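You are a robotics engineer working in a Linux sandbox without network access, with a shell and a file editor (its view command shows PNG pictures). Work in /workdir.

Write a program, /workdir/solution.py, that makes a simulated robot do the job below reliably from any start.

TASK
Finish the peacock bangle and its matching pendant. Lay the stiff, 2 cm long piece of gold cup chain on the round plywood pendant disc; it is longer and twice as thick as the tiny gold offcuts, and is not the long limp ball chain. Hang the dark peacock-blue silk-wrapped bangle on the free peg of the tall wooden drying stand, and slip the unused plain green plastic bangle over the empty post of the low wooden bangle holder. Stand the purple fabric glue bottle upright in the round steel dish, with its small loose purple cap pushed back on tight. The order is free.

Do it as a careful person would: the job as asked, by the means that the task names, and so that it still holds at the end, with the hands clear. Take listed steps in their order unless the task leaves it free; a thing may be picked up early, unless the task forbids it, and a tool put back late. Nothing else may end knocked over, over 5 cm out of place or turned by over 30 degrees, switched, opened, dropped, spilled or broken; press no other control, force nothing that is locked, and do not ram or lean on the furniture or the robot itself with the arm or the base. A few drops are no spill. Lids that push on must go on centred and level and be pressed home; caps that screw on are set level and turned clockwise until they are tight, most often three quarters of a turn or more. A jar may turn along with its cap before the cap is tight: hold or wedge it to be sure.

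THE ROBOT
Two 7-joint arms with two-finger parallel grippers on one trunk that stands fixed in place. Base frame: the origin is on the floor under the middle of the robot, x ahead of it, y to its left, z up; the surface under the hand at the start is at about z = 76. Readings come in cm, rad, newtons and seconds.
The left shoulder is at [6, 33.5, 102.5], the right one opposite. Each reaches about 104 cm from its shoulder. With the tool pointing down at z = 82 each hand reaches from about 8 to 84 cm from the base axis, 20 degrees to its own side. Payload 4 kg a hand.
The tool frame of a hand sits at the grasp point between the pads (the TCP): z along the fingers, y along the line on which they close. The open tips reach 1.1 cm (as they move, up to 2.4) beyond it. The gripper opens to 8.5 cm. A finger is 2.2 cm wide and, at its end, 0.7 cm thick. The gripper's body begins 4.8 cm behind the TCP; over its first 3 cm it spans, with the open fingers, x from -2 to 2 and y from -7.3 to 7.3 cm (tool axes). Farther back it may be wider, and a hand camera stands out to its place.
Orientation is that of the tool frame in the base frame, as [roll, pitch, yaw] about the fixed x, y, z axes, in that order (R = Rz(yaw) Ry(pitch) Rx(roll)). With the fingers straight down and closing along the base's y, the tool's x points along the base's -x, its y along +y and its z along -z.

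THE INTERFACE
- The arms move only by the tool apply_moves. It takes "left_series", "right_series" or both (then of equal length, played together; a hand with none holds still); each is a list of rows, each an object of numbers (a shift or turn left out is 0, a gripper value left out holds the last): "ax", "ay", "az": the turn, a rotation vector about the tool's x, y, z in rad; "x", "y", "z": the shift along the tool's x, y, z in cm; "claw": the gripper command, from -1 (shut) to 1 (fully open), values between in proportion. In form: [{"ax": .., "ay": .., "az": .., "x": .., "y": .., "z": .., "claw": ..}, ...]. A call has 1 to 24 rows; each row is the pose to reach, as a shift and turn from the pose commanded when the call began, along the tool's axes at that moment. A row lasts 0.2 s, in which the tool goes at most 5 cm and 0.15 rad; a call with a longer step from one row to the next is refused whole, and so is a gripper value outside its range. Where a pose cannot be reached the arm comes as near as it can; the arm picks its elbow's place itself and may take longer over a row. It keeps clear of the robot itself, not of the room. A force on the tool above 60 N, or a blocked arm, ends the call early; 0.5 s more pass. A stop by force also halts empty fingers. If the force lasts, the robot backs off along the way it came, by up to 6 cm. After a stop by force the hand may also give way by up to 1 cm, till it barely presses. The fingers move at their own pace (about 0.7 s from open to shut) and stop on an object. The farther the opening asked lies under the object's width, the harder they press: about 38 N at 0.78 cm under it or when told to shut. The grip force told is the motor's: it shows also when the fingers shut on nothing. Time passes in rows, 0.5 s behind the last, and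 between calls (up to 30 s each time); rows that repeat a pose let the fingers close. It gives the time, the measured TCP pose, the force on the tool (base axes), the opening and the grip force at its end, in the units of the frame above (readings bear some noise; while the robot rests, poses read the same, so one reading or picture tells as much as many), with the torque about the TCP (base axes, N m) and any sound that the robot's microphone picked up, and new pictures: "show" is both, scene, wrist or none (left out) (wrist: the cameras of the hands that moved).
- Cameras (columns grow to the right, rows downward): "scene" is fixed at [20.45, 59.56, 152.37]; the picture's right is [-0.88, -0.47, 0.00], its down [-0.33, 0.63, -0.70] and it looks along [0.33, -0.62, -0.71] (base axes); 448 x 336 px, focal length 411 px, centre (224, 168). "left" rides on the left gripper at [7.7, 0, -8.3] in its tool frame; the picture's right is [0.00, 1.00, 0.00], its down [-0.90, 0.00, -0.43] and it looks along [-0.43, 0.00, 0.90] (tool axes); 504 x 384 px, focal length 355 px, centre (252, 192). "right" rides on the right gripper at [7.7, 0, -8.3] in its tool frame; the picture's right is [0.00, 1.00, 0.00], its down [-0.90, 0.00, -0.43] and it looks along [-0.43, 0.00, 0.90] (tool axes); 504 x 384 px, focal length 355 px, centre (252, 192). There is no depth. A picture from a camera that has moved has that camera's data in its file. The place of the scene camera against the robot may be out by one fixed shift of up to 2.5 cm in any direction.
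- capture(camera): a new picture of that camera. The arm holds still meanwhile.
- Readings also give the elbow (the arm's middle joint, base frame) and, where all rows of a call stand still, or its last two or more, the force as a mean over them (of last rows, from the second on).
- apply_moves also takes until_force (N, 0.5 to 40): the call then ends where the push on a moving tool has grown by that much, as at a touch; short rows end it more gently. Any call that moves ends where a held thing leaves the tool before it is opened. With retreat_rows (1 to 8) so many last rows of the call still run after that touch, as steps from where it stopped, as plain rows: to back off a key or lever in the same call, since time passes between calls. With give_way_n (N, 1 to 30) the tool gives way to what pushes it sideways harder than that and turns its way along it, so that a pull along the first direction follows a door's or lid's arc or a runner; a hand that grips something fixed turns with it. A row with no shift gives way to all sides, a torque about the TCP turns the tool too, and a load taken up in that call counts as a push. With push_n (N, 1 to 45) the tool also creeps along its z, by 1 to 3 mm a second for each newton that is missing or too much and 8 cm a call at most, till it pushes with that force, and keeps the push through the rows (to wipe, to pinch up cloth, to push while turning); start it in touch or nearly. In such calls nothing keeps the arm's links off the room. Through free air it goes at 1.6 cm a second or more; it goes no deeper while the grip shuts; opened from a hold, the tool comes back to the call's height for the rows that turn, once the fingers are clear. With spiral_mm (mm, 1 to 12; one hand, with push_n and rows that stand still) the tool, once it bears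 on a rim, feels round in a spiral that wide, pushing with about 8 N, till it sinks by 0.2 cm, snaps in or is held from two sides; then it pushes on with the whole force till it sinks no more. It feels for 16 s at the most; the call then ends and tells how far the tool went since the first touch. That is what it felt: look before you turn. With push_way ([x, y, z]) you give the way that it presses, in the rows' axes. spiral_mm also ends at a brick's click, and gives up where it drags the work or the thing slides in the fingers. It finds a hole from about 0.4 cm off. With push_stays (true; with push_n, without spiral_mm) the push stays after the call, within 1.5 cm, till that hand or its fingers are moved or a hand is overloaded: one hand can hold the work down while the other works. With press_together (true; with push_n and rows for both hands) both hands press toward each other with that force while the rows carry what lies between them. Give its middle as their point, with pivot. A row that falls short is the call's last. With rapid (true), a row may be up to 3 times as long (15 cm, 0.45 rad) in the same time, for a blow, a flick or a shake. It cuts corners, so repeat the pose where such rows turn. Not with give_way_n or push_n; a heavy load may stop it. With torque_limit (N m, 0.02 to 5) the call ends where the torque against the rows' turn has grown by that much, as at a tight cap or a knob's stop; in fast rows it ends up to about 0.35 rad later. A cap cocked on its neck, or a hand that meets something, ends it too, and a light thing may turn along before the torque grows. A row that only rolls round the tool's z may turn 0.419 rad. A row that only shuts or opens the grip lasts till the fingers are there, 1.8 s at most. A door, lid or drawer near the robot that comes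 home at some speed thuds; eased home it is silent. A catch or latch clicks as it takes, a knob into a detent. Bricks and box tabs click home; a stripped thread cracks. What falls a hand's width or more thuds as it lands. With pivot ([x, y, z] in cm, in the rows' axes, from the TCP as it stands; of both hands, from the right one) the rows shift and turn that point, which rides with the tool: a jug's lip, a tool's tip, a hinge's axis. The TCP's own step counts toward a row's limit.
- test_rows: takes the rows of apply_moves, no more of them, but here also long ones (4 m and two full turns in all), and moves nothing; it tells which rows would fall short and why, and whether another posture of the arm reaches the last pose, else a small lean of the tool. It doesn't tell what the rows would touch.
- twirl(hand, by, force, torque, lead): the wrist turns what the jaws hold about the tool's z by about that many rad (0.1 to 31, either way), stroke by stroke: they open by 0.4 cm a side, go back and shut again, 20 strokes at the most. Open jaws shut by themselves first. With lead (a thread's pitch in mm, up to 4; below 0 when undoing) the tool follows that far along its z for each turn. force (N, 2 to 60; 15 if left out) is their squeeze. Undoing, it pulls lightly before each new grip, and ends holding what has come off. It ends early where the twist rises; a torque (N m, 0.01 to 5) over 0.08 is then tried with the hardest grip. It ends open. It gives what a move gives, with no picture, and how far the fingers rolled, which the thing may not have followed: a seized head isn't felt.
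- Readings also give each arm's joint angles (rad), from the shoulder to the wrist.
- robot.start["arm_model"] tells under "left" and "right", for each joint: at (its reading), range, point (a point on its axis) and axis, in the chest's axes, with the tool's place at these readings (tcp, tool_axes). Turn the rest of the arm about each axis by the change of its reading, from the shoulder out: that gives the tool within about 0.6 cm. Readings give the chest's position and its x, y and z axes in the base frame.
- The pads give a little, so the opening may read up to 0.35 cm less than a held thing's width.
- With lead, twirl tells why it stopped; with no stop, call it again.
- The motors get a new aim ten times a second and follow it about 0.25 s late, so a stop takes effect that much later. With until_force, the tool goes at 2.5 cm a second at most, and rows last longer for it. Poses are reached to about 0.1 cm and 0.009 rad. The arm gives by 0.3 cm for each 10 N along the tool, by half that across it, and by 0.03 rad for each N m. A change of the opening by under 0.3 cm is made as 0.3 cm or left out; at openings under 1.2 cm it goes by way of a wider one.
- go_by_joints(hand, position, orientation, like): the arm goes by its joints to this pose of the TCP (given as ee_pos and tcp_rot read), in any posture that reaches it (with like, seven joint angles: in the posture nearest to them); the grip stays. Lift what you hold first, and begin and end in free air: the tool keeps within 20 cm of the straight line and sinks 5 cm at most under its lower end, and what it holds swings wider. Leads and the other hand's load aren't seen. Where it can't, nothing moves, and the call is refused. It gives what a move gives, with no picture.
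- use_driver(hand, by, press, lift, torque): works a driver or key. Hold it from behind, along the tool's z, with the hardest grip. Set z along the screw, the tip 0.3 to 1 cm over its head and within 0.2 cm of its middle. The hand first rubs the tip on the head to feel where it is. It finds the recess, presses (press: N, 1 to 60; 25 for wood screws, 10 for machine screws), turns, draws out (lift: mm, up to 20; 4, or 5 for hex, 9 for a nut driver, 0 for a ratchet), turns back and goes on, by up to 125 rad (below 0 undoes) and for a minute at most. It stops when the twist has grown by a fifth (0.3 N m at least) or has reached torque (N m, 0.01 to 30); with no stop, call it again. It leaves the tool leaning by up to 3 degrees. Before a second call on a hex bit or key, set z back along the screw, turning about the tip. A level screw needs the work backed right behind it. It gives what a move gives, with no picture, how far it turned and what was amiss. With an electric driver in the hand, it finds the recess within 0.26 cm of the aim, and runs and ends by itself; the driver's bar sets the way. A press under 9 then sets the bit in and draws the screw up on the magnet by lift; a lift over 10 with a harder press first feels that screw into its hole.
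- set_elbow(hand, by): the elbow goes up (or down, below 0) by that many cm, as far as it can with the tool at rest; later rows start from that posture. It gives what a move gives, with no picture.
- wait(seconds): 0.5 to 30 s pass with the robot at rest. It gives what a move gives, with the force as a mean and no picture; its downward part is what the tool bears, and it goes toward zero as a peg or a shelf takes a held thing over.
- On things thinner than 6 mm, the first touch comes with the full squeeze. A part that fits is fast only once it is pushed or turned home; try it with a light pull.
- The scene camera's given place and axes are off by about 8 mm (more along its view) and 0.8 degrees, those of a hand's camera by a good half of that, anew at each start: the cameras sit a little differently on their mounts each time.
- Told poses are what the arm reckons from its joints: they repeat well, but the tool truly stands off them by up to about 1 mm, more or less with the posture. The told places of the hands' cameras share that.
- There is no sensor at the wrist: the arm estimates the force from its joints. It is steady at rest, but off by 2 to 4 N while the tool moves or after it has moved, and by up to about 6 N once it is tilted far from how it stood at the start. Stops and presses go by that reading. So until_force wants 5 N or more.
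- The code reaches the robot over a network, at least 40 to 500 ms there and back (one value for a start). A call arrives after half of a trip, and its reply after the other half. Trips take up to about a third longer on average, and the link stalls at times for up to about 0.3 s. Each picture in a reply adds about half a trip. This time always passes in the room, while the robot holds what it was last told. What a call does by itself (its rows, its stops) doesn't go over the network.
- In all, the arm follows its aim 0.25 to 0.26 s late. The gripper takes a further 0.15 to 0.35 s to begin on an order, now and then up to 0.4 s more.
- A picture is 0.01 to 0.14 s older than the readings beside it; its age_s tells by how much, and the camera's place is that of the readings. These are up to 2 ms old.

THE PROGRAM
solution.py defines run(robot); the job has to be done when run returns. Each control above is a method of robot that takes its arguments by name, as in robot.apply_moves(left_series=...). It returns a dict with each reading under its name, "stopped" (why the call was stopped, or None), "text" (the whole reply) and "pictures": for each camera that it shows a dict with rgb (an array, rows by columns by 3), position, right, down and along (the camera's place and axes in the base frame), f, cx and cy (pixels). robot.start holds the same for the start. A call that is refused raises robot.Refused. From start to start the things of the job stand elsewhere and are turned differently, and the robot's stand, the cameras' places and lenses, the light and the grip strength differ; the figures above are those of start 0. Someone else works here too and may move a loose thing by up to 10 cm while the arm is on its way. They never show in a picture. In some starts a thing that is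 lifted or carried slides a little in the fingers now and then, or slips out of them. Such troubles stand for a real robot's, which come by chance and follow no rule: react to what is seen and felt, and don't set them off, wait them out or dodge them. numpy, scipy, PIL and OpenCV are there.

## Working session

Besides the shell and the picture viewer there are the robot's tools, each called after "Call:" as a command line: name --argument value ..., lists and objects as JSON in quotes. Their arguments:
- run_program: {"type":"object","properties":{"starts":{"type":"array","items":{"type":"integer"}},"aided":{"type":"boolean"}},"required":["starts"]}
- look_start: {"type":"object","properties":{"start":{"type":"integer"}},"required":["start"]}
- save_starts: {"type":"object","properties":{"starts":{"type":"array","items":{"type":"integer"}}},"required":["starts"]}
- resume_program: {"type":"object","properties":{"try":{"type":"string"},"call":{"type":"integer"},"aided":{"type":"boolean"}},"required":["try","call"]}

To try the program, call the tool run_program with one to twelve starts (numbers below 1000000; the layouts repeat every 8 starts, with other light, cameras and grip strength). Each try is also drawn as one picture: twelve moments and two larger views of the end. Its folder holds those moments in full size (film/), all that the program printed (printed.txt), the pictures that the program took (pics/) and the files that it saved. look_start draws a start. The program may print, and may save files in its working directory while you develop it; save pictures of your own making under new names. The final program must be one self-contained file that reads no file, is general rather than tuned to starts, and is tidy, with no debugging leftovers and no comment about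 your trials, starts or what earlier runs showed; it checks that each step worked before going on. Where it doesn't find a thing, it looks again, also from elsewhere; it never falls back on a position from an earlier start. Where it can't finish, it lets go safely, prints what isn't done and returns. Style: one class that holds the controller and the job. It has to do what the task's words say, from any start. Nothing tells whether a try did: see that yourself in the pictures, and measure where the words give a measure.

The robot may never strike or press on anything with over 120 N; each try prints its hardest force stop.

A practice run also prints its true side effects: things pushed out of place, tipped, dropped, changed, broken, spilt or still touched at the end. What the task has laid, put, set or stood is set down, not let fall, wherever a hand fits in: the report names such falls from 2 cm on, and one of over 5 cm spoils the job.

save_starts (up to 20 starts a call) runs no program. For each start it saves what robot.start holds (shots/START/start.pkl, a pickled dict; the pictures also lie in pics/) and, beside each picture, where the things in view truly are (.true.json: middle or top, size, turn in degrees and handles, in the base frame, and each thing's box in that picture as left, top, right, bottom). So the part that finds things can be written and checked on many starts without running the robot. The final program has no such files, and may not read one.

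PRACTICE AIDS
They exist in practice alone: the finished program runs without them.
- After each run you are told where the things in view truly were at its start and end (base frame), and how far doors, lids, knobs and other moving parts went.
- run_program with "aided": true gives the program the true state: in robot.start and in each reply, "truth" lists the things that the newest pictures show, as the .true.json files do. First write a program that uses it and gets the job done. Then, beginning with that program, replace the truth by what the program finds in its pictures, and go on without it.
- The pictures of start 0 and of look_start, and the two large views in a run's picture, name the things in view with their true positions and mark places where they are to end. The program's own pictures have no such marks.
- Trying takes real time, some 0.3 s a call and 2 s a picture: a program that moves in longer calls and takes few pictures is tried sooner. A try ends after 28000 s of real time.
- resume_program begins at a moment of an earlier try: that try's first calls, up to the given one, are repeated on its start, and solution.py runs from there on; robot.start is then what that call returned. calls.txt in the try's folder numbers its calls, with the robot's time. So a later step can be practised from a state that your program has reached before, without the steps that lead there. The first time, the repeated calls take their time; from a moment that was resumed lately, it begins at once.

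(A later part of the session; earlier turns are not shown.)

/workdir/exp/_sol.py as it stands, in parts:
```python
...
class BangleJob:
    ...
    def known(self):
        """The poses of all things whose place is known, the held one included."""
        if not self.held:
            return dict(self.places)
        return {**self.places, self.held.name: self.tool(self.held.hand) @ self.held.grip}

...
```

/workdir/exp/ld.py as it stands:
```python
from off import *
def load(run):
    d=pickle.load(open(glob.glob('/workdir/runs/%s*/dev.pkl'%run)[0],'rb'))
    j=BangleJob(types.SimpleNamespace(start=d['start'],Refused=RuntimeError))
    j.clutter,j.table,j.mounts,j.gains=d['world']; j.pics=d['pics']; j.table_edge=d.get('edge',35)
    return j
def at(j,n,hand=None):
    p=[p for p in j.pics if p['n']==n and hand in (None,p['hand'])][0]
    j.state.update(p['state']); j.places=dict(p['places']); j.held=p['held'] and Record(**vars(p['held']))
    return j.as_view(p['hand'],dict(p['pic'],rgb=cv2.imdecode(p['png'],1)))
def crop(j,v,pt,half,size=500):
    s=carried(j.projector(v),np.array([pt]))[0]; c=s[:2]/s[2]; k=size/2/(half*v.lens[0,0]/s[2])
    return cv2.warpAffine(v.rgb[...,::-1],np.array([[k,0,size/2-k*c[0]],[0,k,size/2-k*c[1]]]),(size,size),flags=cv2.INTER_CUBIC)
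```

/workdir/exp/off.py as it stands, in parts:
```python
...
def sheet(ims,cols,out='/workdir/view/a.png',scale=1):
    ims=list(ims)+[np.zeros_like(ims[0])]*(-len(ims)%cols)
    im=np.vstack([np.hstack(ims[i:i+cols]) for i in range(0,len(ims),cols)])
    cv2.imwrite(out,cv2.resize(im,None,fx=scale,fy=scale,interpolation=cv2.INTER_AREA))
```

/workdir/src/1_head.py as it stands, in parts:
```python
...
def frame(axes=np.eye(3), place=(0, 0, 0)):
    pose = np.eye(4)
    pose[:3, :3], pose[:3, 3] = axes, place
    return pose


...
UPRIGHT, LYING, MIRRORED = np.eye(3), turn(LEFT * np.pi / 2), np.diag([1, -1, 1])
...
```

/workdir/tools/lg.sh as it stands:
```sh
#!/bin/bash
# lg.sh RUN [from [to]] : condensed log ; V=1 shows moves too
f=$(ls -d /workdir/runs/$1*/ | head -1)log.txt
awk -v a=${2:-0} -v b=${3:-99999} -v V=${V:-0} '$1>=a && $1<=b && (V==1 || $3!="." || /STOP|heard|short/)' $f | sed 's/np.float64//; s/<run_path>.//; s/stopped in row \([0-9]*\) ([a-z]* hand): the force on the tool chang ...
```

Call:
run_program --starts '[70,71,72,73,74,75,76,77]'

```text
start 70: the program ran to its end; ended at 579 s after 328 calls; force stops 0; side effects: none; picture: runs/060_start70/film.png
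truly, at the start (base frame, cm): gold cup chain middle [48.1, -6.2, 76.2], turned -139.0 degrees; plywood pendant disc middle [53.5, 7.3, 76.1], turned -8.0 degrees; peacock silk bangle middle [80.1, 9.2, 76.6], turned -90.0 degrees; drying peg top [55.0, -35.5, 92.7], turned -90.0 degrees; plastic bangle middle [78.5, -10.4, 76.6], turned -90.0 degrees; front bangle post top [52.4, 26.0, 77.4], turned -90.0 degrees; fabric glue bottle middle [73.2, -4.7, 77.9], turned 94.0 degrees; steel dish middle [92.3, -22.5, 77.6], turned -47.0 degrees; beaded silk bangle middle [53.2, -24.5, 89.7], turned -90.0 degrees; beaded silk bangle middle [55.6, -24.5, 89.7], turned -90.0 degrees; beaded silk bangle middle [58.0, -24.5, 89.7], turned -90.0 degrees; drying stand middle [56.0, -30.0, 84.7], turned -90.0 degrees; plastic bangle middle [61.5, 26.1, 82.9], turned -18.0 degrees; plastic bangle middle [61.7, 25.8, 81.7], turned -36.0 degrees; plastic bangle middle [61.6, 26.0, 80.5], turned -54.0 degrees; bangle holder middle [57.0, 26.0, 80.6], turned -90.0 degrees
truly, at the end (base frame, cm): plywood pendant disc middle [53.6, 7.3, 76.1], turned -8.0 degrees; peacock silk bangle middle [54.4, -35.4, 89.7], turned -90.0 degrees; drying peg top [55.0, -35.5, 92.7], turned -90.0 degrees; plastic bangle middle [52.3, 26.0, 78.0], turned -31.0 degrees; front bangle post top [52.4, 26.0, 77.4], turned -90.0 degrees; fabric glue bottle middle [92.3, -22.3, 84.0], turned -166.0 degrees; steel dish middle [92.3, -22.5, 77.6], turned -47.0 degrees; beaded silk bangle middle [53.2, -24.5, 89.7], turned -90.0 degrees; beaded silk bangle middle [55.6, -24.5, 89.7], turned -90.0 degrees; beaded silk bangle middle [58.0, -24.5, 89.7], turned -90.0 degrees; drying stand middle [56.0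, -30.0, 84.7], turned -90.0 degrees
truly, parts that move: tweezer leg turns from 0 (shut) to 5 (open) degrees: -0 at the start, -0 to -0 on the way, -0 at the end; glue gun trigger turns from 0 (shut) to 22 (open) degrees: -0 at the start, -0 to -0 on the way, -0 at the end
The job is done.

start 71: the program ran to its end; ended at 785 s after 346 calls; force stops 0; side effects: none; picture: runs/060_start71/film.png
truly, at the start (base frame, cm): gold cup chain middle [40.8, 18.7, 76.2], turned -19.0 degrees; plywood pendant disc middle [32.8, 7.4, 76.1], turned 166.0 degrees; peacock silk bangle middle [70.1, 14.2, 76.6], turned -90.0 degrees; drying peg top [45.0, -30.5, 92.7], turned -90.0 degrees; plastic bangle middle [68.5, -5.4, 76.6], turned -90.0 degrees; front bangle post top [42.4, 31.0, 77.4], turned -90.0 degrees; fabric glue bottle middle [63.2, 0.3, 77.9], turned 94.0 degrees; steel dish middle [85.5, -13.6, 77.6], turned -102.0 degrees; beaded silk bangle middle [43.2, -19.5, 89.7], turned -90.0 degrees; beaded silk bangle middle [45.6, -19.5, 89.7], turned -90.0 degrees; beaded silk bangle middle [48.0, -19.5, 89.7], turned -90.0 degrees; plastic bangle middle [51.5, 31.1, 82.9], turned -18.0 degrees; plastic bangle middle [51.7, 30.8, 81.7], turned -36.0 degrees; plastic bangle middle [51.6, 31.0, 80.5], turned -54.0 degrees; plastic bangle middle [51.4, 30.8, 79.3], turned -72.0 degrees; bangle holder middle [47.0, 31.0, 80.6], turned -90.0 degrees
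truly, at the end (base frame, cm): gold cup chain middle [32.5, 7.1, 76.5], turned -60.0 degrees; plywood pendant disc middle [32.7, 7.3, 76.1], turned 166.0 degrees; peacock silk bangle middle [44.4, -30.6, 89.7], turned -88.0 degrees; drying peg top [45.0, -30.5, 92.7], turned -90.0 degrees; plastic bangle middle [42.2, 31.0, 78.0], turned -15.0 degrees; front bangle post top [42.4, 31.0, 77.4], turned -90.0 degrees; fabric glue bottle middle [85.5, -13.6, 84.0], turned -136.0 degrees; steel dish middle [85.5, -13.6, 77.6], turned -102.0 degrees; glue gun switch middle [68.0, -62.1, 79.1], slid to 0.0 (shut 0.0, open 0.8); glue gun trigger middle [70.0, -58.8, 77.6], turned to -0.0 degrees (shut 0.0, open 22.0); hot glue gun middle [68.9, -57.6, 77.6], turned -90.0 degrees; silicone mat middle [69.0, -59.0, 76.2], turned -90.0 degrees; plastic bangle middle [51.5, 31.1, 82.9], turned -18.0 degrees; glue stick middle [73.0, -65.0, 77.6], slid to 0.0 (shut 0.0, open 5.5); plastic bangle middle [51.6, 30.8, 81.7], turned -36.0 degrees; plastic bangle middle [51.5, 31.0, 80.5], turned -54.0 degrees
truly, parts that move: glue gun trigger turns from 0 (shut) to 22 (open) degrees: -0 at the start, -0 to -0 on the way, -0 at the end; tweezer leg turns from 0 (shut) to 5 (open) degrees: -0 at the start, -0 to -0 on the way, -0 at the end; red stone drawer slides from 0 (shut) to 105 (open) mm: 0 at the start, 0 to 0 on the way, 0 at the end; gold trim drawer slides from 0 (shut) to 105 (open) mm: 0 at the start, 0 to 0 on the way, 0 at the end; glue gun switch slides from 0 (shut) to 8 (open) mm: 0 at the start, 0 to 0 on the way, 0 at the end; glue stick slides from 0 (shut) to 55 (open) mm: 0 at the start, 0 to 0 on the way, 0 at the end
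The job is done.

start 72: the program ran to its end; ended at 878 s after 424 calls; force stops 0; side effects: thread wisp was pushed out of place; picture: runs/060_start72/film.png
truly, at the start (base frame, cm): gold cup chain middle [38.6, -6.3, 76.2], turned -48.0 degrees; plywood pendant disc middle [38.7, 14.1, 76.1], turned 116.0 degrees; peacock silk bangle middle [75.1, 9.2, 76.6], turned -90.0 degrees; drying peg top [50.0, -35.5, 92.7], turned -90.0 degrees; plastic bangle middle [73.5, -10.4, 76.6], turned -90.0 degrees; front bangle post top [47.4, 26.0, 77.4], turned -90.0 degrees; fabric glue bottle middle [68.2, -4.7, 77.9], turned 94.0 degrees; steel dish middle [91.0, -20.3, 77.6], turned 58.0 degrees; beaded silk bangle middle [48.2, -24.5, 89.7], turned -90.0 degrees; beaded silk bangle middle [50.6, -24.5, 89.7], turned -90.0 degrees; beaded silk bangle middle [53.0, -24.5, 89.7], turned -90.0 degrees; plastic bangle middle [56.5, 26.1, 82.9], turned -18.0 degrees; plastic bangle middle [56.7, 25.8, 81.7], turned -36.0 degrees; glue cap middle [52.0, -4.0, 77.5], turned -90.0 degrees; plastic bangle middle [56.6, 26.0, 80.5], turned -54.0 degrees; plastic bangle middle [56.4, 25.8, 79.3], turned -72.0 degrees
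truly, at the end (base frame, cm): gold cup chain middle [38.5, 14.2, 76.5], turned -30.0 degrees; plywood pendant disc middle [38.8, 14.2, 76.1], turned 116.0 degrees; peacock silk bangle middle [49.7, -35.6, 89.7], turned -90.0 degrees; drying peg top [50.0, -35.5, 92.7], turned -90.0 degrees; plastic bangle middle [47.0, 25.7, 78.0], turned -81.0 degrees; front bangle post top [47.4, 26.0, 77.4], turned -90.0 degrees; fabric glue bottle middle [91.2, -20.8, 84.0], turned -59.0 degrees; steel dish middle [91.0, -20.3, 77.6], turned 58.0 degrees; beaded silk bangle middle [50.6, -24.5, 89.7], turned -90.0 degrees; beaded silk bangle middle [48.2, -24.5, 89.7], turned -90.0 degrees; beaded silk bangle middle [53.0, -24.5, 89.7], turned -90.0 degrees; glue gun trigger middle [75.0, -63.8, 77.6], turned to -0.0 degrees (shut 0.0, open 22.0); silicone mat middle [74.0, -64.0, 76.2], turned -90.0 degrees; hot glue gun middle [73.9, -62.6, 77.6], turned -90.0 degrees; blue stone strip middle [67.2, -40.9, 76.5], turned -8.0 degrees; drying stand middle [51.0, -30.0, 84.7], turned -90.0 degrees
truly, parts that move: glue gun trigger turns from 0 (shut) to 22 (open) degrees: -0 at the start, -0 to -0 on the way, -0 at the end; tweezer leg turns from 0 (shut) to 5 (open) degrees: -0 at the start, -0 to -0 on the way, -0 at the end; red stone drawer slides from 0 (shut) to 105 (open) mm: 0 at the start, 0 to 0 on the way, 0 at the end
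green bangle: a thread hangs on it
cup chain: it is not where it was
The job is done.

start 73: the program ran to its end; ended at 949 s after 467 calls; force stops 0; side effects: none; picture: runs/060_start73/film.png
truly, at the start (base frame, cm): gold cup chain middle [68.7, 22.1, 76.2], turned 163.0 degrees; plywood pendant disc middle [45.3, 21.4, 76.1], turned -78.0 degrees; peacock silk bangle middle [75.1, 19.2, 76.6], turned -90.0 degrees; drying peg top [50.0, -25.5, 92.7], turned -90.0 degrees; plastic bangle middle [73.5, -0.4, 76.6], turned -90.0 degrees; front bangle post top [47.4, 36.0, 77.4], turned -90.0 degrees; fabric glue bottle middle [68.2, 5.3, 77.9], turned 94.0 degrees; steel dish middle [87.7, -12.9, 77.6], turned 57.0 degrees; beaded silk bangle middle [48.2, -14.5, 89.7], turned -90.0 degrees; beaded silk bangle middle [50.6, -14.5, 89.7], turned -90.0 degrees; beaded silk bangle middle [53.0, -14.5, 89.7], turned -90.0 degrees; drying stand middle [51.0, -20.0, 84.7], turned -90.0 degrees; glue cap middle [52.0, 6.0, 77.5], turned -90.0 degrees; plastic bangle middle [56.5, 36.1, 82.9], turned -18.0 degrees; tweezers middle [68.5, -14.4, 76.4], turned -2.0 degrees; tweezer leg middle [67.3, -15.0, 76.4], turned to -0.0 degrees (shut 0.0, open 5.0)
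truly, at the end (base frame, cm): gold cup chain middle [45.3, 21.4, 76.5], turned 164.0 degrees; plywood pendant disc middle [45.3, 21.4, 76.1], turned -78.0 degrees; peacock silk bangle middle [46.4, -25.5, 89.7], turned -87.0 degrees; drying peg top [50.0, -25.5, 92.7], turned -90.0 degrees; plastic bangle middle [47.1, 35.8, 78.0], turned -30.0 degrees; front bangle post top [47.4, 36.0, 77.4], turned -90.0 degrees; fabric glue bottle middle [87.7, -13.3, 84.0], turned -135.0 degrees; steel dish middle [87.7, -12.9, 77.6], turned 57.0 degrees; plastic bangle middle [56.5, 36.0, 82.9], turned -18.0 degrees; plastic bangle middle [56.6, 35.8, 81.7], turned -36.0 degrees; silk strand middle [63.7, 50.1, 76.1]; plastic bangle middle [56.5, 36.0, 80.5], turned -54.0 degrees; glue gun switch middle [73.0, -57.1, 79.1], slid to 0.0 (shut 0.0, open 0.8); plastic bangle middle [56.4, 35.8, 79.3], turned -72.0 degrees; plastic bangle middle [56.6, 36.0, 78.1], turned -90.0 degrees; bangle holder middle [52.0, 36.0, 80.6], turned -90.0 degrees
truly, parts that move: tweezer leg turns from 0 (shut) to 5 (open) degrees: -0 at the start, -0 to -0 on the way, -0 at the end; red stone drawer slides from 0 (shut) to 105 (open) mm: 0 at the start, 0 to 0 on the way, 0 at the end; gold trim drawer slides from 0 (shut) to 105 (open) mm: 0 at the start, 0 to 0 on the way, 0 at the end; glue gun switch slides from 0 (shut) to 8 (open) mm: 0 at the start, 0 to 0 on the way, 0 at the end
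peacock bangle: it slipped out of the fingers
The job is done.

start 74: the program ran to its end; ended at 622 s after 339 calls; force stops 0; side effects: none; picture: runs/060_start74/film.png
truly, at the start (base frame, cm): gold cup chain middle [47.8, -2.8, 76.2], turned 99.0 degrees; plywood pendant disc middle [45.4, 12.5, 76.1], turned -112.0 degrees; peacock silk bangle middle [80.1, 14.2, 76.6], turned -90.0 degrees; drying peg top [55.0, -30.5, 92.7], turned -90.0 degrees; plastic bangle middle [78.5, -5.4, 76.6], turned -90.0 degrees; front bangle post top [52.4, 31.0, 77.4], turned -90.0 degrees; fabric glue bottle middle [73.2, 0.3, 77.9], turned 94.0 degrees; steel dish middle [96.0, -11.2, 77.6], turned 163.0 degrees; beaded silk bangle middle [53.2, -19.5, 89.7], turned -90.0 degrees; beaded silk bangle middle [55.6, -19.5, 89.7], turned -90.0 degrees; beaded silk bangle middle [58.0, -19.5, 89.7], turned -90.0 degrees; drying stand middle [56.0, -25.0, 84.7], turned -90.0 degrees; plastic bangle middle [61.5, 31.1, 82.9], turned -18.0 degrees; plastic bangle middle [61.7, 30.8, 81.7], turned -36.0 degrees; glue cap middle [57.0, 1.0, 77.5], turned -90.0 degrees; plastic bangle middle [61.6, 31.0, 80.5], turned -54.0 degrees
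truly, at the end (base frame, cm): gold cup chain middle [45.4, 12.4, 76.5], turned 150.0 degrees; plywood pendant disc middle [45.4, 12.5, 76.1], turned -112.0 degrees; peacock silk bangle middle [54.6, -30.4, 89.7], turned 102.0 degrees; drying peg top [55.0, -30.5, 92.7], turned -90.0 degrees; plastic bangle middle [52.3, 30.9, 78.0], turned -15.0 degrees; front bangle post top [52.3, 31.0, 77.4], turned -90.0 degrees; fabric glue bottle middle [95.7, -10.9, 84.0], turned -75.0 degrees; steel dish middle [96.0, -11.2, 77.6], turned 163.0 degrees; plastic bangle middle [61.4, 31.0, 82.8], turned -18.0 degrees; silk strand middle [68.7, 45.1, 76.1]; plastic bangle middle [61.5, 30.8, 81.6], turned -36.0 degrees; plastic bangle middle [61.4, 31.0, 80.4], turned -54.0 degrees
truly, parts that move: tweezer leg turns from 0 (shut) to 5 (open) degrees: -0 at the start, -0 to -0 on the way, -0 at the end
The job is done.

start 75: the program ran to its end; ended at 966 s after 456 calls; force stops 0; side effects: none; picture: runs/060_start75/film.png
truly, at the start (base frame, cm): gold cup chain middle [36.8, 11.5, 76.2], turned 170.0 degrees; plywood pendant disc middle [47.7, 13.9, 76.1], turned 152.0 degrees; peacock silk bangle middle [75.1, 14.2, 76.6], turned -90.0 degrees; drying peg top [50.0, -30.5, 92.7], turned -90.0 degrees; plastic bangle middle [73.5, -5.4, 76.6], turned -90.0 degrees; front bangle post top [47.4, 31.0, 77.4], turned -90.0 degrees; fabric glue bottle middle [68.2, 0.3, 77.9], turned 94.0 degrees; steel dish middle [91.4, -18.2, 77.6], turned 161.0 degrees; beaded silk bangle middle [48.2, -19.5, 89.7], turned -90.0 degrees; beaded silk bangle middle [50.6, -19.5, 89.7], turned -90.0 degrees; beaded silk bangle middle [53.0, -19.5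, 89.7], turned -90.0 degrees; drying stand middle [51.0, -25.0, 84.7], turned -90.0 degrees; plastic bangle middle [56.5, 31.1, 82.9], turned -18.0 degrees; plastic bangle middle [56.7, 30.8, 81.7], turned -36.0 degrees; plastic bangle middle [56.6, 31.0, 80.5], turned -54.0 degrees; plastic bangle middle [56.4, 30.8, 79.3], turned -72.0 degrees
truly, at the end (base frame, cm): gold cup chain middle [47.8, 13.9, 76.5], turned -135.0 degrees; plywood pendant disc middle [47.7, 14.0, 76.1], turned 153.0 degrees; peacock silk bangle middle [49.6, -30.5, 89.7], turned -83.0 degrees; drying peg top [50.0, -30.5, 92.7], turned -90.0 degrees; plastic bangle middle [47.3, 31.0, 78.0], turned -16.0 degrees; front bangle post top [47.3, 30.9, 77.4], turned -90.0 degrees; fabric glue bottle middle [91.6, -18.5, 84.0], turned -136.0 degrees; steel dish middle [91.4, -18.2, 77.6], turned 161.0 degrees; glue gun switch middle [73.0, -62.1, 79.1], slid to 0.0 (shut 0.0, open 0.8); silk strand middle [63.7, 45.1, 76.1]; plastic bangle middle [56.4, 30.9, 82.8], turned -18.0 degrees; plastic bangle middle [56.5, 30.7, 81.6], turned -36.0 degrees; glue gun trigger middle [75.0, -58.8, 77.6], turned to -0.0 degrees (shut 0.0, open 22.0); hot glue gun middle [73.9, -57.6, 77.6], turned -90.0 degrees; silicone mat middle [74.0, -59.0, 76.2], turned -90.0 degrees; plastic bangle middle [56.4, 30.9, 80.4], turned -54.0 degrees
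truly, parts that move: glue gun trigger turns from 0 (shut) to 22 (open) degrees: -0 at the start, -0 to -0 on the way, -0 at the end; tweezer leg turns from 0 (shut) to 5 (open) degrees: -0 at the start, -0 to -0 on the way, -0 at the end; red stone drawer slides from 0 (shut) to 105 (open) mm: 0 at the start, 0 to 0 on the way, 0 at the end; gold trim drawer slides from 0 (shut) to 105 (open) mm: 0 at the start, 0 to 0 on the way, 0 at the end; glue gun switch slides from 0 (shut) to 8 (open) mm: 0 at the start, 0 to 0 on the way, 0 at the end
cup chain: the fingers did not close on it
cup chain: it is not where it was
The job is done.

start 76: the program ran to its end; ended at 697 s after 336 calls; force stops 0; side effects: none; picture: runs/060_start76/film.png
truly, at the start (base frame, cm): gold cup chain middle [66.4, 5.7, 76.2], turned 51.0 degrees; plywood pendant disc middle [42.3, 8.9, 76.1], turned -38.0 degrees; peacock silk bangle middle [70.1, 14.2, 76.6], turned -90.0 degrees; drying peg top [45.0, -30.5, 92.7], turned -90.0 degrees; plastic bangle middle [68.5, -5.4, 76.6], turned -90.0 degrees; front bangle post top [42.4, 31.0, 77.4], turned -90.0 degrees; fabric glue bottle middle [63.2, 0.3, 77.9], turned 94.0 degrees; steel dish middle [81.4, -12.5, 77.6], turned -84.0 degrees; beaded silk bangle middle [48.0, -19.5, 89.7], turned -90.0 degrees; beaded silk bangle middle [45.6, -19.5, 89.7], turned -90.0 degrees; beaded silk bangle middle [43.2, -19.5, 89.7], turned -90.0 degrees; drying stand middle [46.0, -25.0, 84.7], turned -90.0 degrees; tweezer leg middle [62.3, -20.0, 76.4], turned to -0.0 degrees (shut 0.0, open 5.0); tweezers middle [63.5, -19.4, 76.4], turned -2.0 degrees; round stone middle [62.1, -28.0, 76.5], turned 35.0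 degrees; round stone middle [62.7, -29.3, 76.5], turned -14.0 degrees
truly, at the end (base frame, cm): gold cup chain middle [42.2, 8.9, 76.5], turned -30.0 degrees; plywood pendant disc middle [42.3, 8.9, 76.1], turned -38.0 degrees; peacock silk bangle middle [44.7, -30.6, 89.7], turned -91.0 degrees; drying peg top [45.0, -30.5, 92.7], turned -90.0 degrees; plastic bangle middle [42.2, 31.0, 78.0], turned -15.0 degrees; front bangle post top [42.4, 31.0, 77.4], turned -90.0 degrees; fabric glue bottle middle [81.6, -12.5, 84.0], turned -164.0 degrees; steel dish middle [81.4, -12.5, 77.6], turned -84.0 degrees; glue gun switch middle [68.0, -62.1, 79.1], slid to 0.0 (shut 0.0, open 0.8); glue gun trigger middle [70.0, -58.8, 77.6], turned to -0.0 degrees (shut 0.0, open 22.0); silk strand middle [58.7, 45.1, 76.1]; hot glue gun middle [68.9, -57.6, 77.6], turned -90.0 degrees; silicone mat middle [69.0, -59.0, 76.2], turned -90.0 degrees; plastic bangle middle [51.4, 31.0, 82.9], turned -18.0 degrees; kitchen scale middle [68.5, 72.5, 76.9], turned -90.0 degrees; glue stick middle [73.0, -65.0, 77.6], slid to 0.0 (shut 0.0, open 5.5)
truly, parts that move: tweezer leg turns from 0 (shut) to 5 (open) degrees: -0 at the start, -0 to -0 on the way, -0 at the end; red stone drawer slides from 0 (shut) to 105 (open) mm: 0 at the start, 0 to 0 on the way, 0 at the end; gold trim drawer slides from 0 (shut) to 105 (open) mm: 0 at the start, 0 to 0 on the way, 0 at the end; glue gun trigger turns from 0 (shut) to 22 (open) degrees: -0 at the start, -0 to -0 on the way, -0 at the end; glue gun switch slides from 0 (shut) to 8 (open) mm: 0 at the start, 0 to 0 on the way, 0 at the end; glue stick slides from 0 (shut) to 55 (open) mm: 0 at the start, 0 to 0 on the way, 0 at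 the end
The job is done.

start 77: the program ran to its end; ended at 1514 s after 717 calls; force stops 0; side effects: none; picture: runs/060_start77/film.png
truly, at the start (base frame, cm): gold cup chain middle [76.3, 29.7, 76.2], turned 6.0 degrees; plywood pendant disc middle [50.1, 22.2, 76.1], turned -3.0 degrees; peacock silk bangle middle [80.1, 19.2, 76.6], turned -90.0 degrees; drying peg top [55.0, -25.5, 92.7], turned -90.0 degrees; plastic bangle middle [78.5, -0.4, 76.6], turned -90.0 degrees; front bangle post top [52.4, 36.0, 77.4], turned -90.0 degrees; fabric glue bottle middle [73.2, 5.3, 77.9], turned 94.0 degrees; steel dish middle [93.2, -8.5, 77.6], turned -83.0 degrees; beaded silk bangle middle [53.2, -14.5, 89.7], turned -90.0 degrees; beaded silk bangle middle [55.6, -14.5, 89.7], turned -90.0 degrees; beaded silk bangle middle [58.0, -14.5, 89.7], turned -90.0 degrees; plastic bangle middle [61.5, 36.1, 82.9], turned -18.0 degrees; plastic bangle middle [61.7, 35.8, 81.7], turned -36.0 degrees; plastic bangle middle [61.6, 36.0, 80.5], turned -54.0 degrees; plastic bangle middle [61.4, 35.8, 79.3], turned -72.0 degrees; drying stand middle [56.0, -20.0, 84.7], turned -90.0 degrees
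truly, at the end (base frame, cm): plywood pendant disc middle [50.1, 22.1, 76.1], turned -3.0 degrees; peacock silk bangle middle [54.7, -25.5, 89.7], turned -91.0 degrees; drying peg top [55.0, -25.5, 92.7], turned -90.0 degrees; plastic bangle middle [52.2, 35.9, 78.0], turned -111.0 degrees; front bangle post top [52.4, 36.0, 77.4], turned -90.0 degrees; fabric glue bottle middle [94.0, -8.5, 84.0], turned -123.0 degrees; steel dish middle [93.9, -8.1, 77.6], turned -87.0 degrees; plastic bangle middle [61.4, 36.1, 82.9], turned -18.0 degrees; plastic bangle middle [61.6, 35.8, 81.7], turned -36.0 degrees; plastic bangle middle [61.5, 36.1, 80.5], turned -54.0 degrees; silk strand middle [68.6, 50.0, 76.1]; plastic bangle middle [61.4, 35.8, 79.3], turned -72.0 degrees; bangle holder middle [57.0, 36.0, 80.6], turned -90.0 degrees; plastic bangle middle [61.6, 36.0, 78.1], turned -90.0 degrees
truly, parts that move: lamp shade turns from -35 (shut) to 35 (open) degrees: -0.3 at the start, -0.3 to -0.3 on the way, -0.3 at the end; tweezer leg turns from 0 (shut) to 5 (open) degrees: -0 at the start, -0 to -0 on the way, -0 at the end; glue gun switch slides from 0 (shut) to 8 (open) mm: 0 at the start, 0 to 0 on the way, 0 at the end; glue gun trigger turns from 0 (shut) to 22 (open) degrees: -0 at the start, -0 to -0 on the way, -0 at the end
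glue cap: it slipped out of the fingers
glue cap: no hand can get at the glue bottle
glue cap: it is not over its place
glue cap: the glue bottle has gone
glue cap: it cannot be put in its place like this
glue cap: no hand can get at the glue bottle
glue cap: it cannot be put in its place like this
glue cap: no hand can get at the glue bottle
green bangle: it is not where it was
glue cap: it slipped out of the fingers
The job is done.
```

```bash
cd /workdir; V=1 W=130 tools/lg.sh 060_start72 | awk '/pick green/{f=1} /pick peacock/{f=0} f' | grep -v "set_elbow\|FIT \(stand\|holder\|dish\|disc\|chain\|peacock\)" | head -70
```

```text
231 416 == pick green
234 430 . r 21 [55.73 -53.38 112.01] hd-13 t24 w6.05 g0.0 F [-1 2 0] q [-2.8 -0.5 -1.8 1.4 2.4 -1.3 -2.5] e139 
236 434 . r 5 [50.03 -60.01 111.87] hd-30 t20 w6.05 g0.1 F [-2 1 -2] q [-3. -0.5 -1.9 1.4 2.5 -1.3 -2.6] e140 
238 446 go_by_joints r 0 [50.01 -59.97 111.97] hd-30 t20 w6.05 g0.0 F [-2 1 -2] q [-0.6 0.2 -0. 1.4 -0. 1.1 0.] e143 
240 451 . l 21 [65.73 27.91 111.93] hd-48 t46 w8.51 g0.0 F [1 -2 0] q [-0.2 0.4 0. 1.4 -0.8 1. 0.9] e142 
241 455 . l 16 [49.89 59.88 112.03] hd31 t20 w8.51 g0.0 F [1 0 0] q [-0.3 0.2 0.4 1.4 -0.1 1.2 0.1] e143 
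242 456 . r 1 [50. -59.98 111.98] hd-30 t20 w8.35 g0.1 F [-1 3 -2] q [-0.6 0.2 -0. 1.4 -0. 1.1 0.] e143 
244 462 . r 22 [68.43 -9.13 111.82] hd-15 t35 w8.35 g0.1 F [-1 2 -1] q [0.5 0.6 -0.2 1. 0.6 1.2 -1.] e138 
245 465 . r 10 [68.55 -9.17 85.42] hd-15 t35 w8.35 g0.0 F [-2 4 -1] q [0.6 0.8 0. 1.5 0.9 0.6 -1.5] e132 
246 465 FIT green [73.5 -10.48 76.5] ax [0. 0. 1.] d [-0.12 0.04 0.] 0deg m0.96 v1.00 c0.00
247 467 . r 4 [70.57 -9.72 82.17] hd-15 t35 w8.35 g0.1 F [-2 3 -1] q [0.6 0.9 0.1 1.5 0.9 0.5 -1.5] e129 
248 470 . r 12 {'until_force': 10} [73.35 -10.32 78.03] hd-15 t35 w8.35 g0.0 F [-2 2 -1] q [0.5 1. 0.1 1.4 0.9 0.5 -1.5] e126 
249 470 FIT green [73.46 -10.45 76.5] ax [0. 0. 1.] d [-0.04 0.03 0.] 0deg m0.91 v0.92 c0.01
250 472 . r 3 [73.21 -10.37 78.11] hd-15 t35 w8.35 g0.2 F [-1 3 -2] q [0.5 1. 0.1 1.4 0.9 0.5 -1.5] e126 
251 475 . r 6 [73.21 -10.41 78.14] hd-15 t35 w6.85 g40.5 F [-2 2 0] q [0.5 1. 0.1 1.4 0.9 0.5 -1.5] e126 
251 475 == lift 
251 475 == shed_threads 
252 478 . r 13 [71.5 -9.95 81.79] hd-15 t84 w6.85 g40.2 F [-2 3 -3] q [1.5 1.9 1.4 1.7 0.6 -0. -2.5] e89 
254 485 . r 13 [73.2 -10.4 80.15] hd-15 t35 w6.85 g40.4 F [-3 2 -1] q [0.5 0.9 0. 1.4 0.9 0.5 -1.5] e127 
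255 486 . r 3 [73.23 -10.43 81.11] hd-15 t35 w6.85 g40.1 F [-2 2 -2] q [0.5 0.9 0. 1.4 0.9 0.5 -1.5] e128 
256 486 FIT green slid [73.42 -10.51 79.55] ax [-0. 0. 1.] d [0. 0.03 -0.09] 0deg m0.87 v0.91 c0.00
256 486 FIT green turned [73.43 -10.5 79.57] ax [-0. -0. 1.] d [0.02 0.01 -0.1] 0deg m0.86 v0.90 c0.00
257 490 . r 15 {'until_force': 5} [73.23 -10.41 78.13] hd-15 t35 w6.85 g39.5 F [-2 3 1] q [0.5 1. 0.1 1.4 0.9 0.5 -1.5] e126 STOP 
257 490 == release 
258 491 . r 1 [73.24 -10.42 78.12] hd-15 t35 w8.29 g0.1 F [-1 3 -1] q [0.5 1. 0. 1.4 0.9 0.5 -1.5] e126 
259 494 . r 7 [68.24 -9.1 85.53] hd-15 t35 w8.29 g0.0 F [-1 3 -1] q [0.6 0.8 0. 1.5 0.9 0.6 -1.5] e132 
259 494 SETBACK green bangle a thread hangs on it
260 495 == look_round 
261 496 . r 1 [68.25 -9.11 85.52] hd-15 t35 w8.29 g0.1 F [-1 3 -1] q [0.6 0.8 0. 1.5 0.9 0.6 -1.5] e132 
263 500 . r 12 [61.62 -3.67 104.27] hd-30 t40 w8.29 g0.1 F [-1 1 -2] q [0.8 0.6 -0. 1.2 0.8 1.2 -1.6] e137 
266 506 . r 21 [66.04 -19.82 104.31] hd51 t35 w8.29 g0.0 F [0 3 0] q [-0.5 0.6 -0.9 1.4 0.1 0.8 0.6] e136 
268 510 . r 5 [66.65 -22.29 104.31] hd60 t40 w8.29 g0.0 F [-2 0 0] q [-0.4 0.6 -0.5 1.4 -0.4 0.9 1.3] e137 
271 515 . r 15 [69.21 -11.58 107.42] hd15 t20 w8.29 g0.1 F [0 1 -1] q [0.3 0.6 0. 0.9 0. 1.2 -0.1] e137 
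272 515 FIT green [73.57 -10.51 76.5] ax [0. 0. 1.] d [0. 0. 0.] 0deg m0.94 v1.00 c0.00
272 515 PLAN green ('left', (9.1))
272 515 == pick green
274 528 . r 22 [50.07 -59.98 112.14] hd-31 t20 w8.29 g0.0 F [-2 2 0] q [-0.3 0.2 0.3 1.4 -0.1 1.2 0.1] e143 
275 528 . l 1 [49.93 59.94 112.05] hd31 t20 w8.51 g0.1 F [1 0 0] q [-0.3 0.2 0.4 1.4 -0.1 1.2 0.1] e143 
277 534 . l 21 [67.62 3.52 112.02] hd-56 t37 w8.51 g0.0 F [0 0 0] q [0.2 0.5 -0.2 1.1 -0.4 1. 0.7] e138 
278 536 . l 5 [70.29 -4.86 112.03] hd-60 t43 w8.51 g0.1 F [-1 -1 0] q [0.2 0.7 -0.2 0.9 -0.4 1. 0.8] e135 
279 538 . l 10 [70.32 -4.92 84.62] hd-60 t43 w8.51 g0.1 F [0 -2 -1] q [0.1 1. -0.4 1.4 -0.5 0.3 1.2] e126 
280 538 FIT green [73.53 -10.56 76.5] ax [0. 0. 1.] d [-0.04 -0.06 0.] 0deg m0.98 v1.00 c0.01
281 540 . l 4 [71.67 -7.29 81.7] hd-60 t43 w8.51 g0.0 F [-1 -2 -1] q [0.2 1.1 -0.4 1.3 -0.5 0.3 1.2] e123 
282 544 . l 13 {'until_force': 10} [73.28 -10.27 77.99] hd-60 t43 w8.51 g0.0 F [-2 0 0] q [0.2 1.2 -0.4 1.1 -0.4 0.3 1.1] e119 
283 544 FIT green [73.51 -10.54 76.5] ax [0. 0. 1.] d [-0.02 0.02 0.] 0deg m0.94 v0.97 c0.02
284 546 . l 3 [73.33 -10.27 78.03] hd-60 t43 w8.51 g0.0 F [-1 1 0] q [0.2 1.2 -0.4 1.1 -0.4 0.3 1.1] e119 
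285 548 . l 1 [73.39 -10.27 78.14] hd-60 t43 w6.80 g42.7 F [0 -1 2] q [0.2 1.2 -0.4 1.1 -0.4 0.3 1.1] e120 
285 548 == lift 
285 548 == shed_threads 
286 553 . l 19 [72.94 -9.49 85.2] hd-60 t84 w6.80 g42.5 F [-2 -3 -1] q [-0.3 1.9 -1.5 1.4 0.1 -0.1 1.7] e90 
288 559 . l 16 [73.37 -10.24 80.2] hd-60 t43 w6.80 g42.3 F [0 -1 0] q [0.3 1.1 -0.3 1.1 -0.5 0.4 1.2] e121 
289 561 . l 3 [73.34 -10.25 81.12] hd-59 t43 w6.80 g42.8 F [-1 -1 -1] q [0.3 1.1 -0.3 1.1 -0.5 0.4 1.1] e122 
290 561 FIT green slid [73.46 -10.47 79.58] ax [0. -0. 1.] d [0.04 0.01 -0.1] 0deg m0.86 v0.90 c0.01
290 561 FIT green turned [73.46 -10.46 79.6] ax [-0. 0.01 1.] d [0.04 0.01 -0.12] 1deg m0.85 v0.90 c0.01
290 561 == put green
292 573 . l 21 [49.02 9.01 80.98] hd-60 t43 w6.80 g42.6 F [0 -2 0] q [-0.5 1. -0.9 2.2 -0.4 -0.3 1.4] e126 
294 581 . l 15 [47.23 26.04 88.94] hd-60 t43 w6.75 g40.8 F [-1 -2 0] q [-0.6 0.5 -0.3 2.2 2. -0.7 -0.7] e140 
295 582 . l 3 [47.21 26.01 89.48] hd-60 t43 w6.75 g41.0 F [0 0 0] q [-0.6 0.5 -0.3 2.2 2. -0.7 -0.7] e140 
296 582 FIT green slid [47.27 25.87 88.01] ax [0. 0. 1.] d [-0.03 0. -0.12] 0deg m0.76 v0.84 c0.00
296 582 FIT green turned [47.27 25.85 87.94] ax [-0.01 0.01 1.] d [-0.06 0.01 -0.06] 1deg m0.75 v0.85 c0.00
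297 584 . l 3 [47.18 26.18 89.39] hd-60 t43 w6.75 g40.9 F [0 -1 0] q [-0.6 0.5 -0.3 2.2 2. -0.7 -0.7] e140 
297 584 == bring_in green
298 589 . l 21 {'until_force': 8} [47.12 26.13 80.38] hd-60 t43 w6.75 g42.0 F [0 -1 0] q [-0.6 0.8 -0.4 2.3 1.6 -0.5 -0.2] e133 
299 592 . l 8 {'until_force': 5} [47.19 26.1 79.73] hd-59 t43 w6.75 g41.1 F [0 0 0] q [-0.6 0.8 -0.4 2.3 1.6 -0.5 -0.2] e132 STOP 
300 592 FIT green slid [47.28 25.9 78.18] ax [-0.01 0. 1.] d [-0.02 0.02 0.1] 0deg m0.76 v0.86 c0.00
300 592 FIT green turned [47.29 25.89 78.25] ax [0. -0.01 1.] d [0.04 0.02 0.06] 1deg m0.75 v0.85 c0.00
300 592 == release 
301 593 . l 1 [47.18 26.09 79.73] hd-60 t43 w8.35 g0.1 F [0 -1 0] q [-0.6 0.8 -0.4 2.3 1.6 -0.5 -0.2] e132 
302 596 . l 7 [44.04 31.36 86.27] hd-60 t43 w8.32 g0.1 F [0 -1 -1] q [-0.7 0.6 -0.3 2.3 2. -0.7 -0.5] e138 
304 597 FIT green [46.93 25.59 77.9] ax [0. -0. 1.] d [-0.34 -0.31 0.] 0deg m0.90 v0.84 c0.01
```

```bash
cd /workdir; cat > exp/p5.py <<'E'
from ld import *
j=load('060_start72'); ims=[]
for n in (246,249,256,264,272,280,283,290,296):
    v=at(j,n)
    K=j.known(); P=K.get('green',frame(UPRIGHT,[73.5,-10.5,76.5]))
    im=crop(j,v,P[:3,3],6.5,500)
    cv2.putText(im,str(n),(5,20),0,0.7,(0,255,255),2)
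    ims.append(im)
sheet(ims,3)
E
cd exp; python3 p5.py
```

```text
(no output)
```

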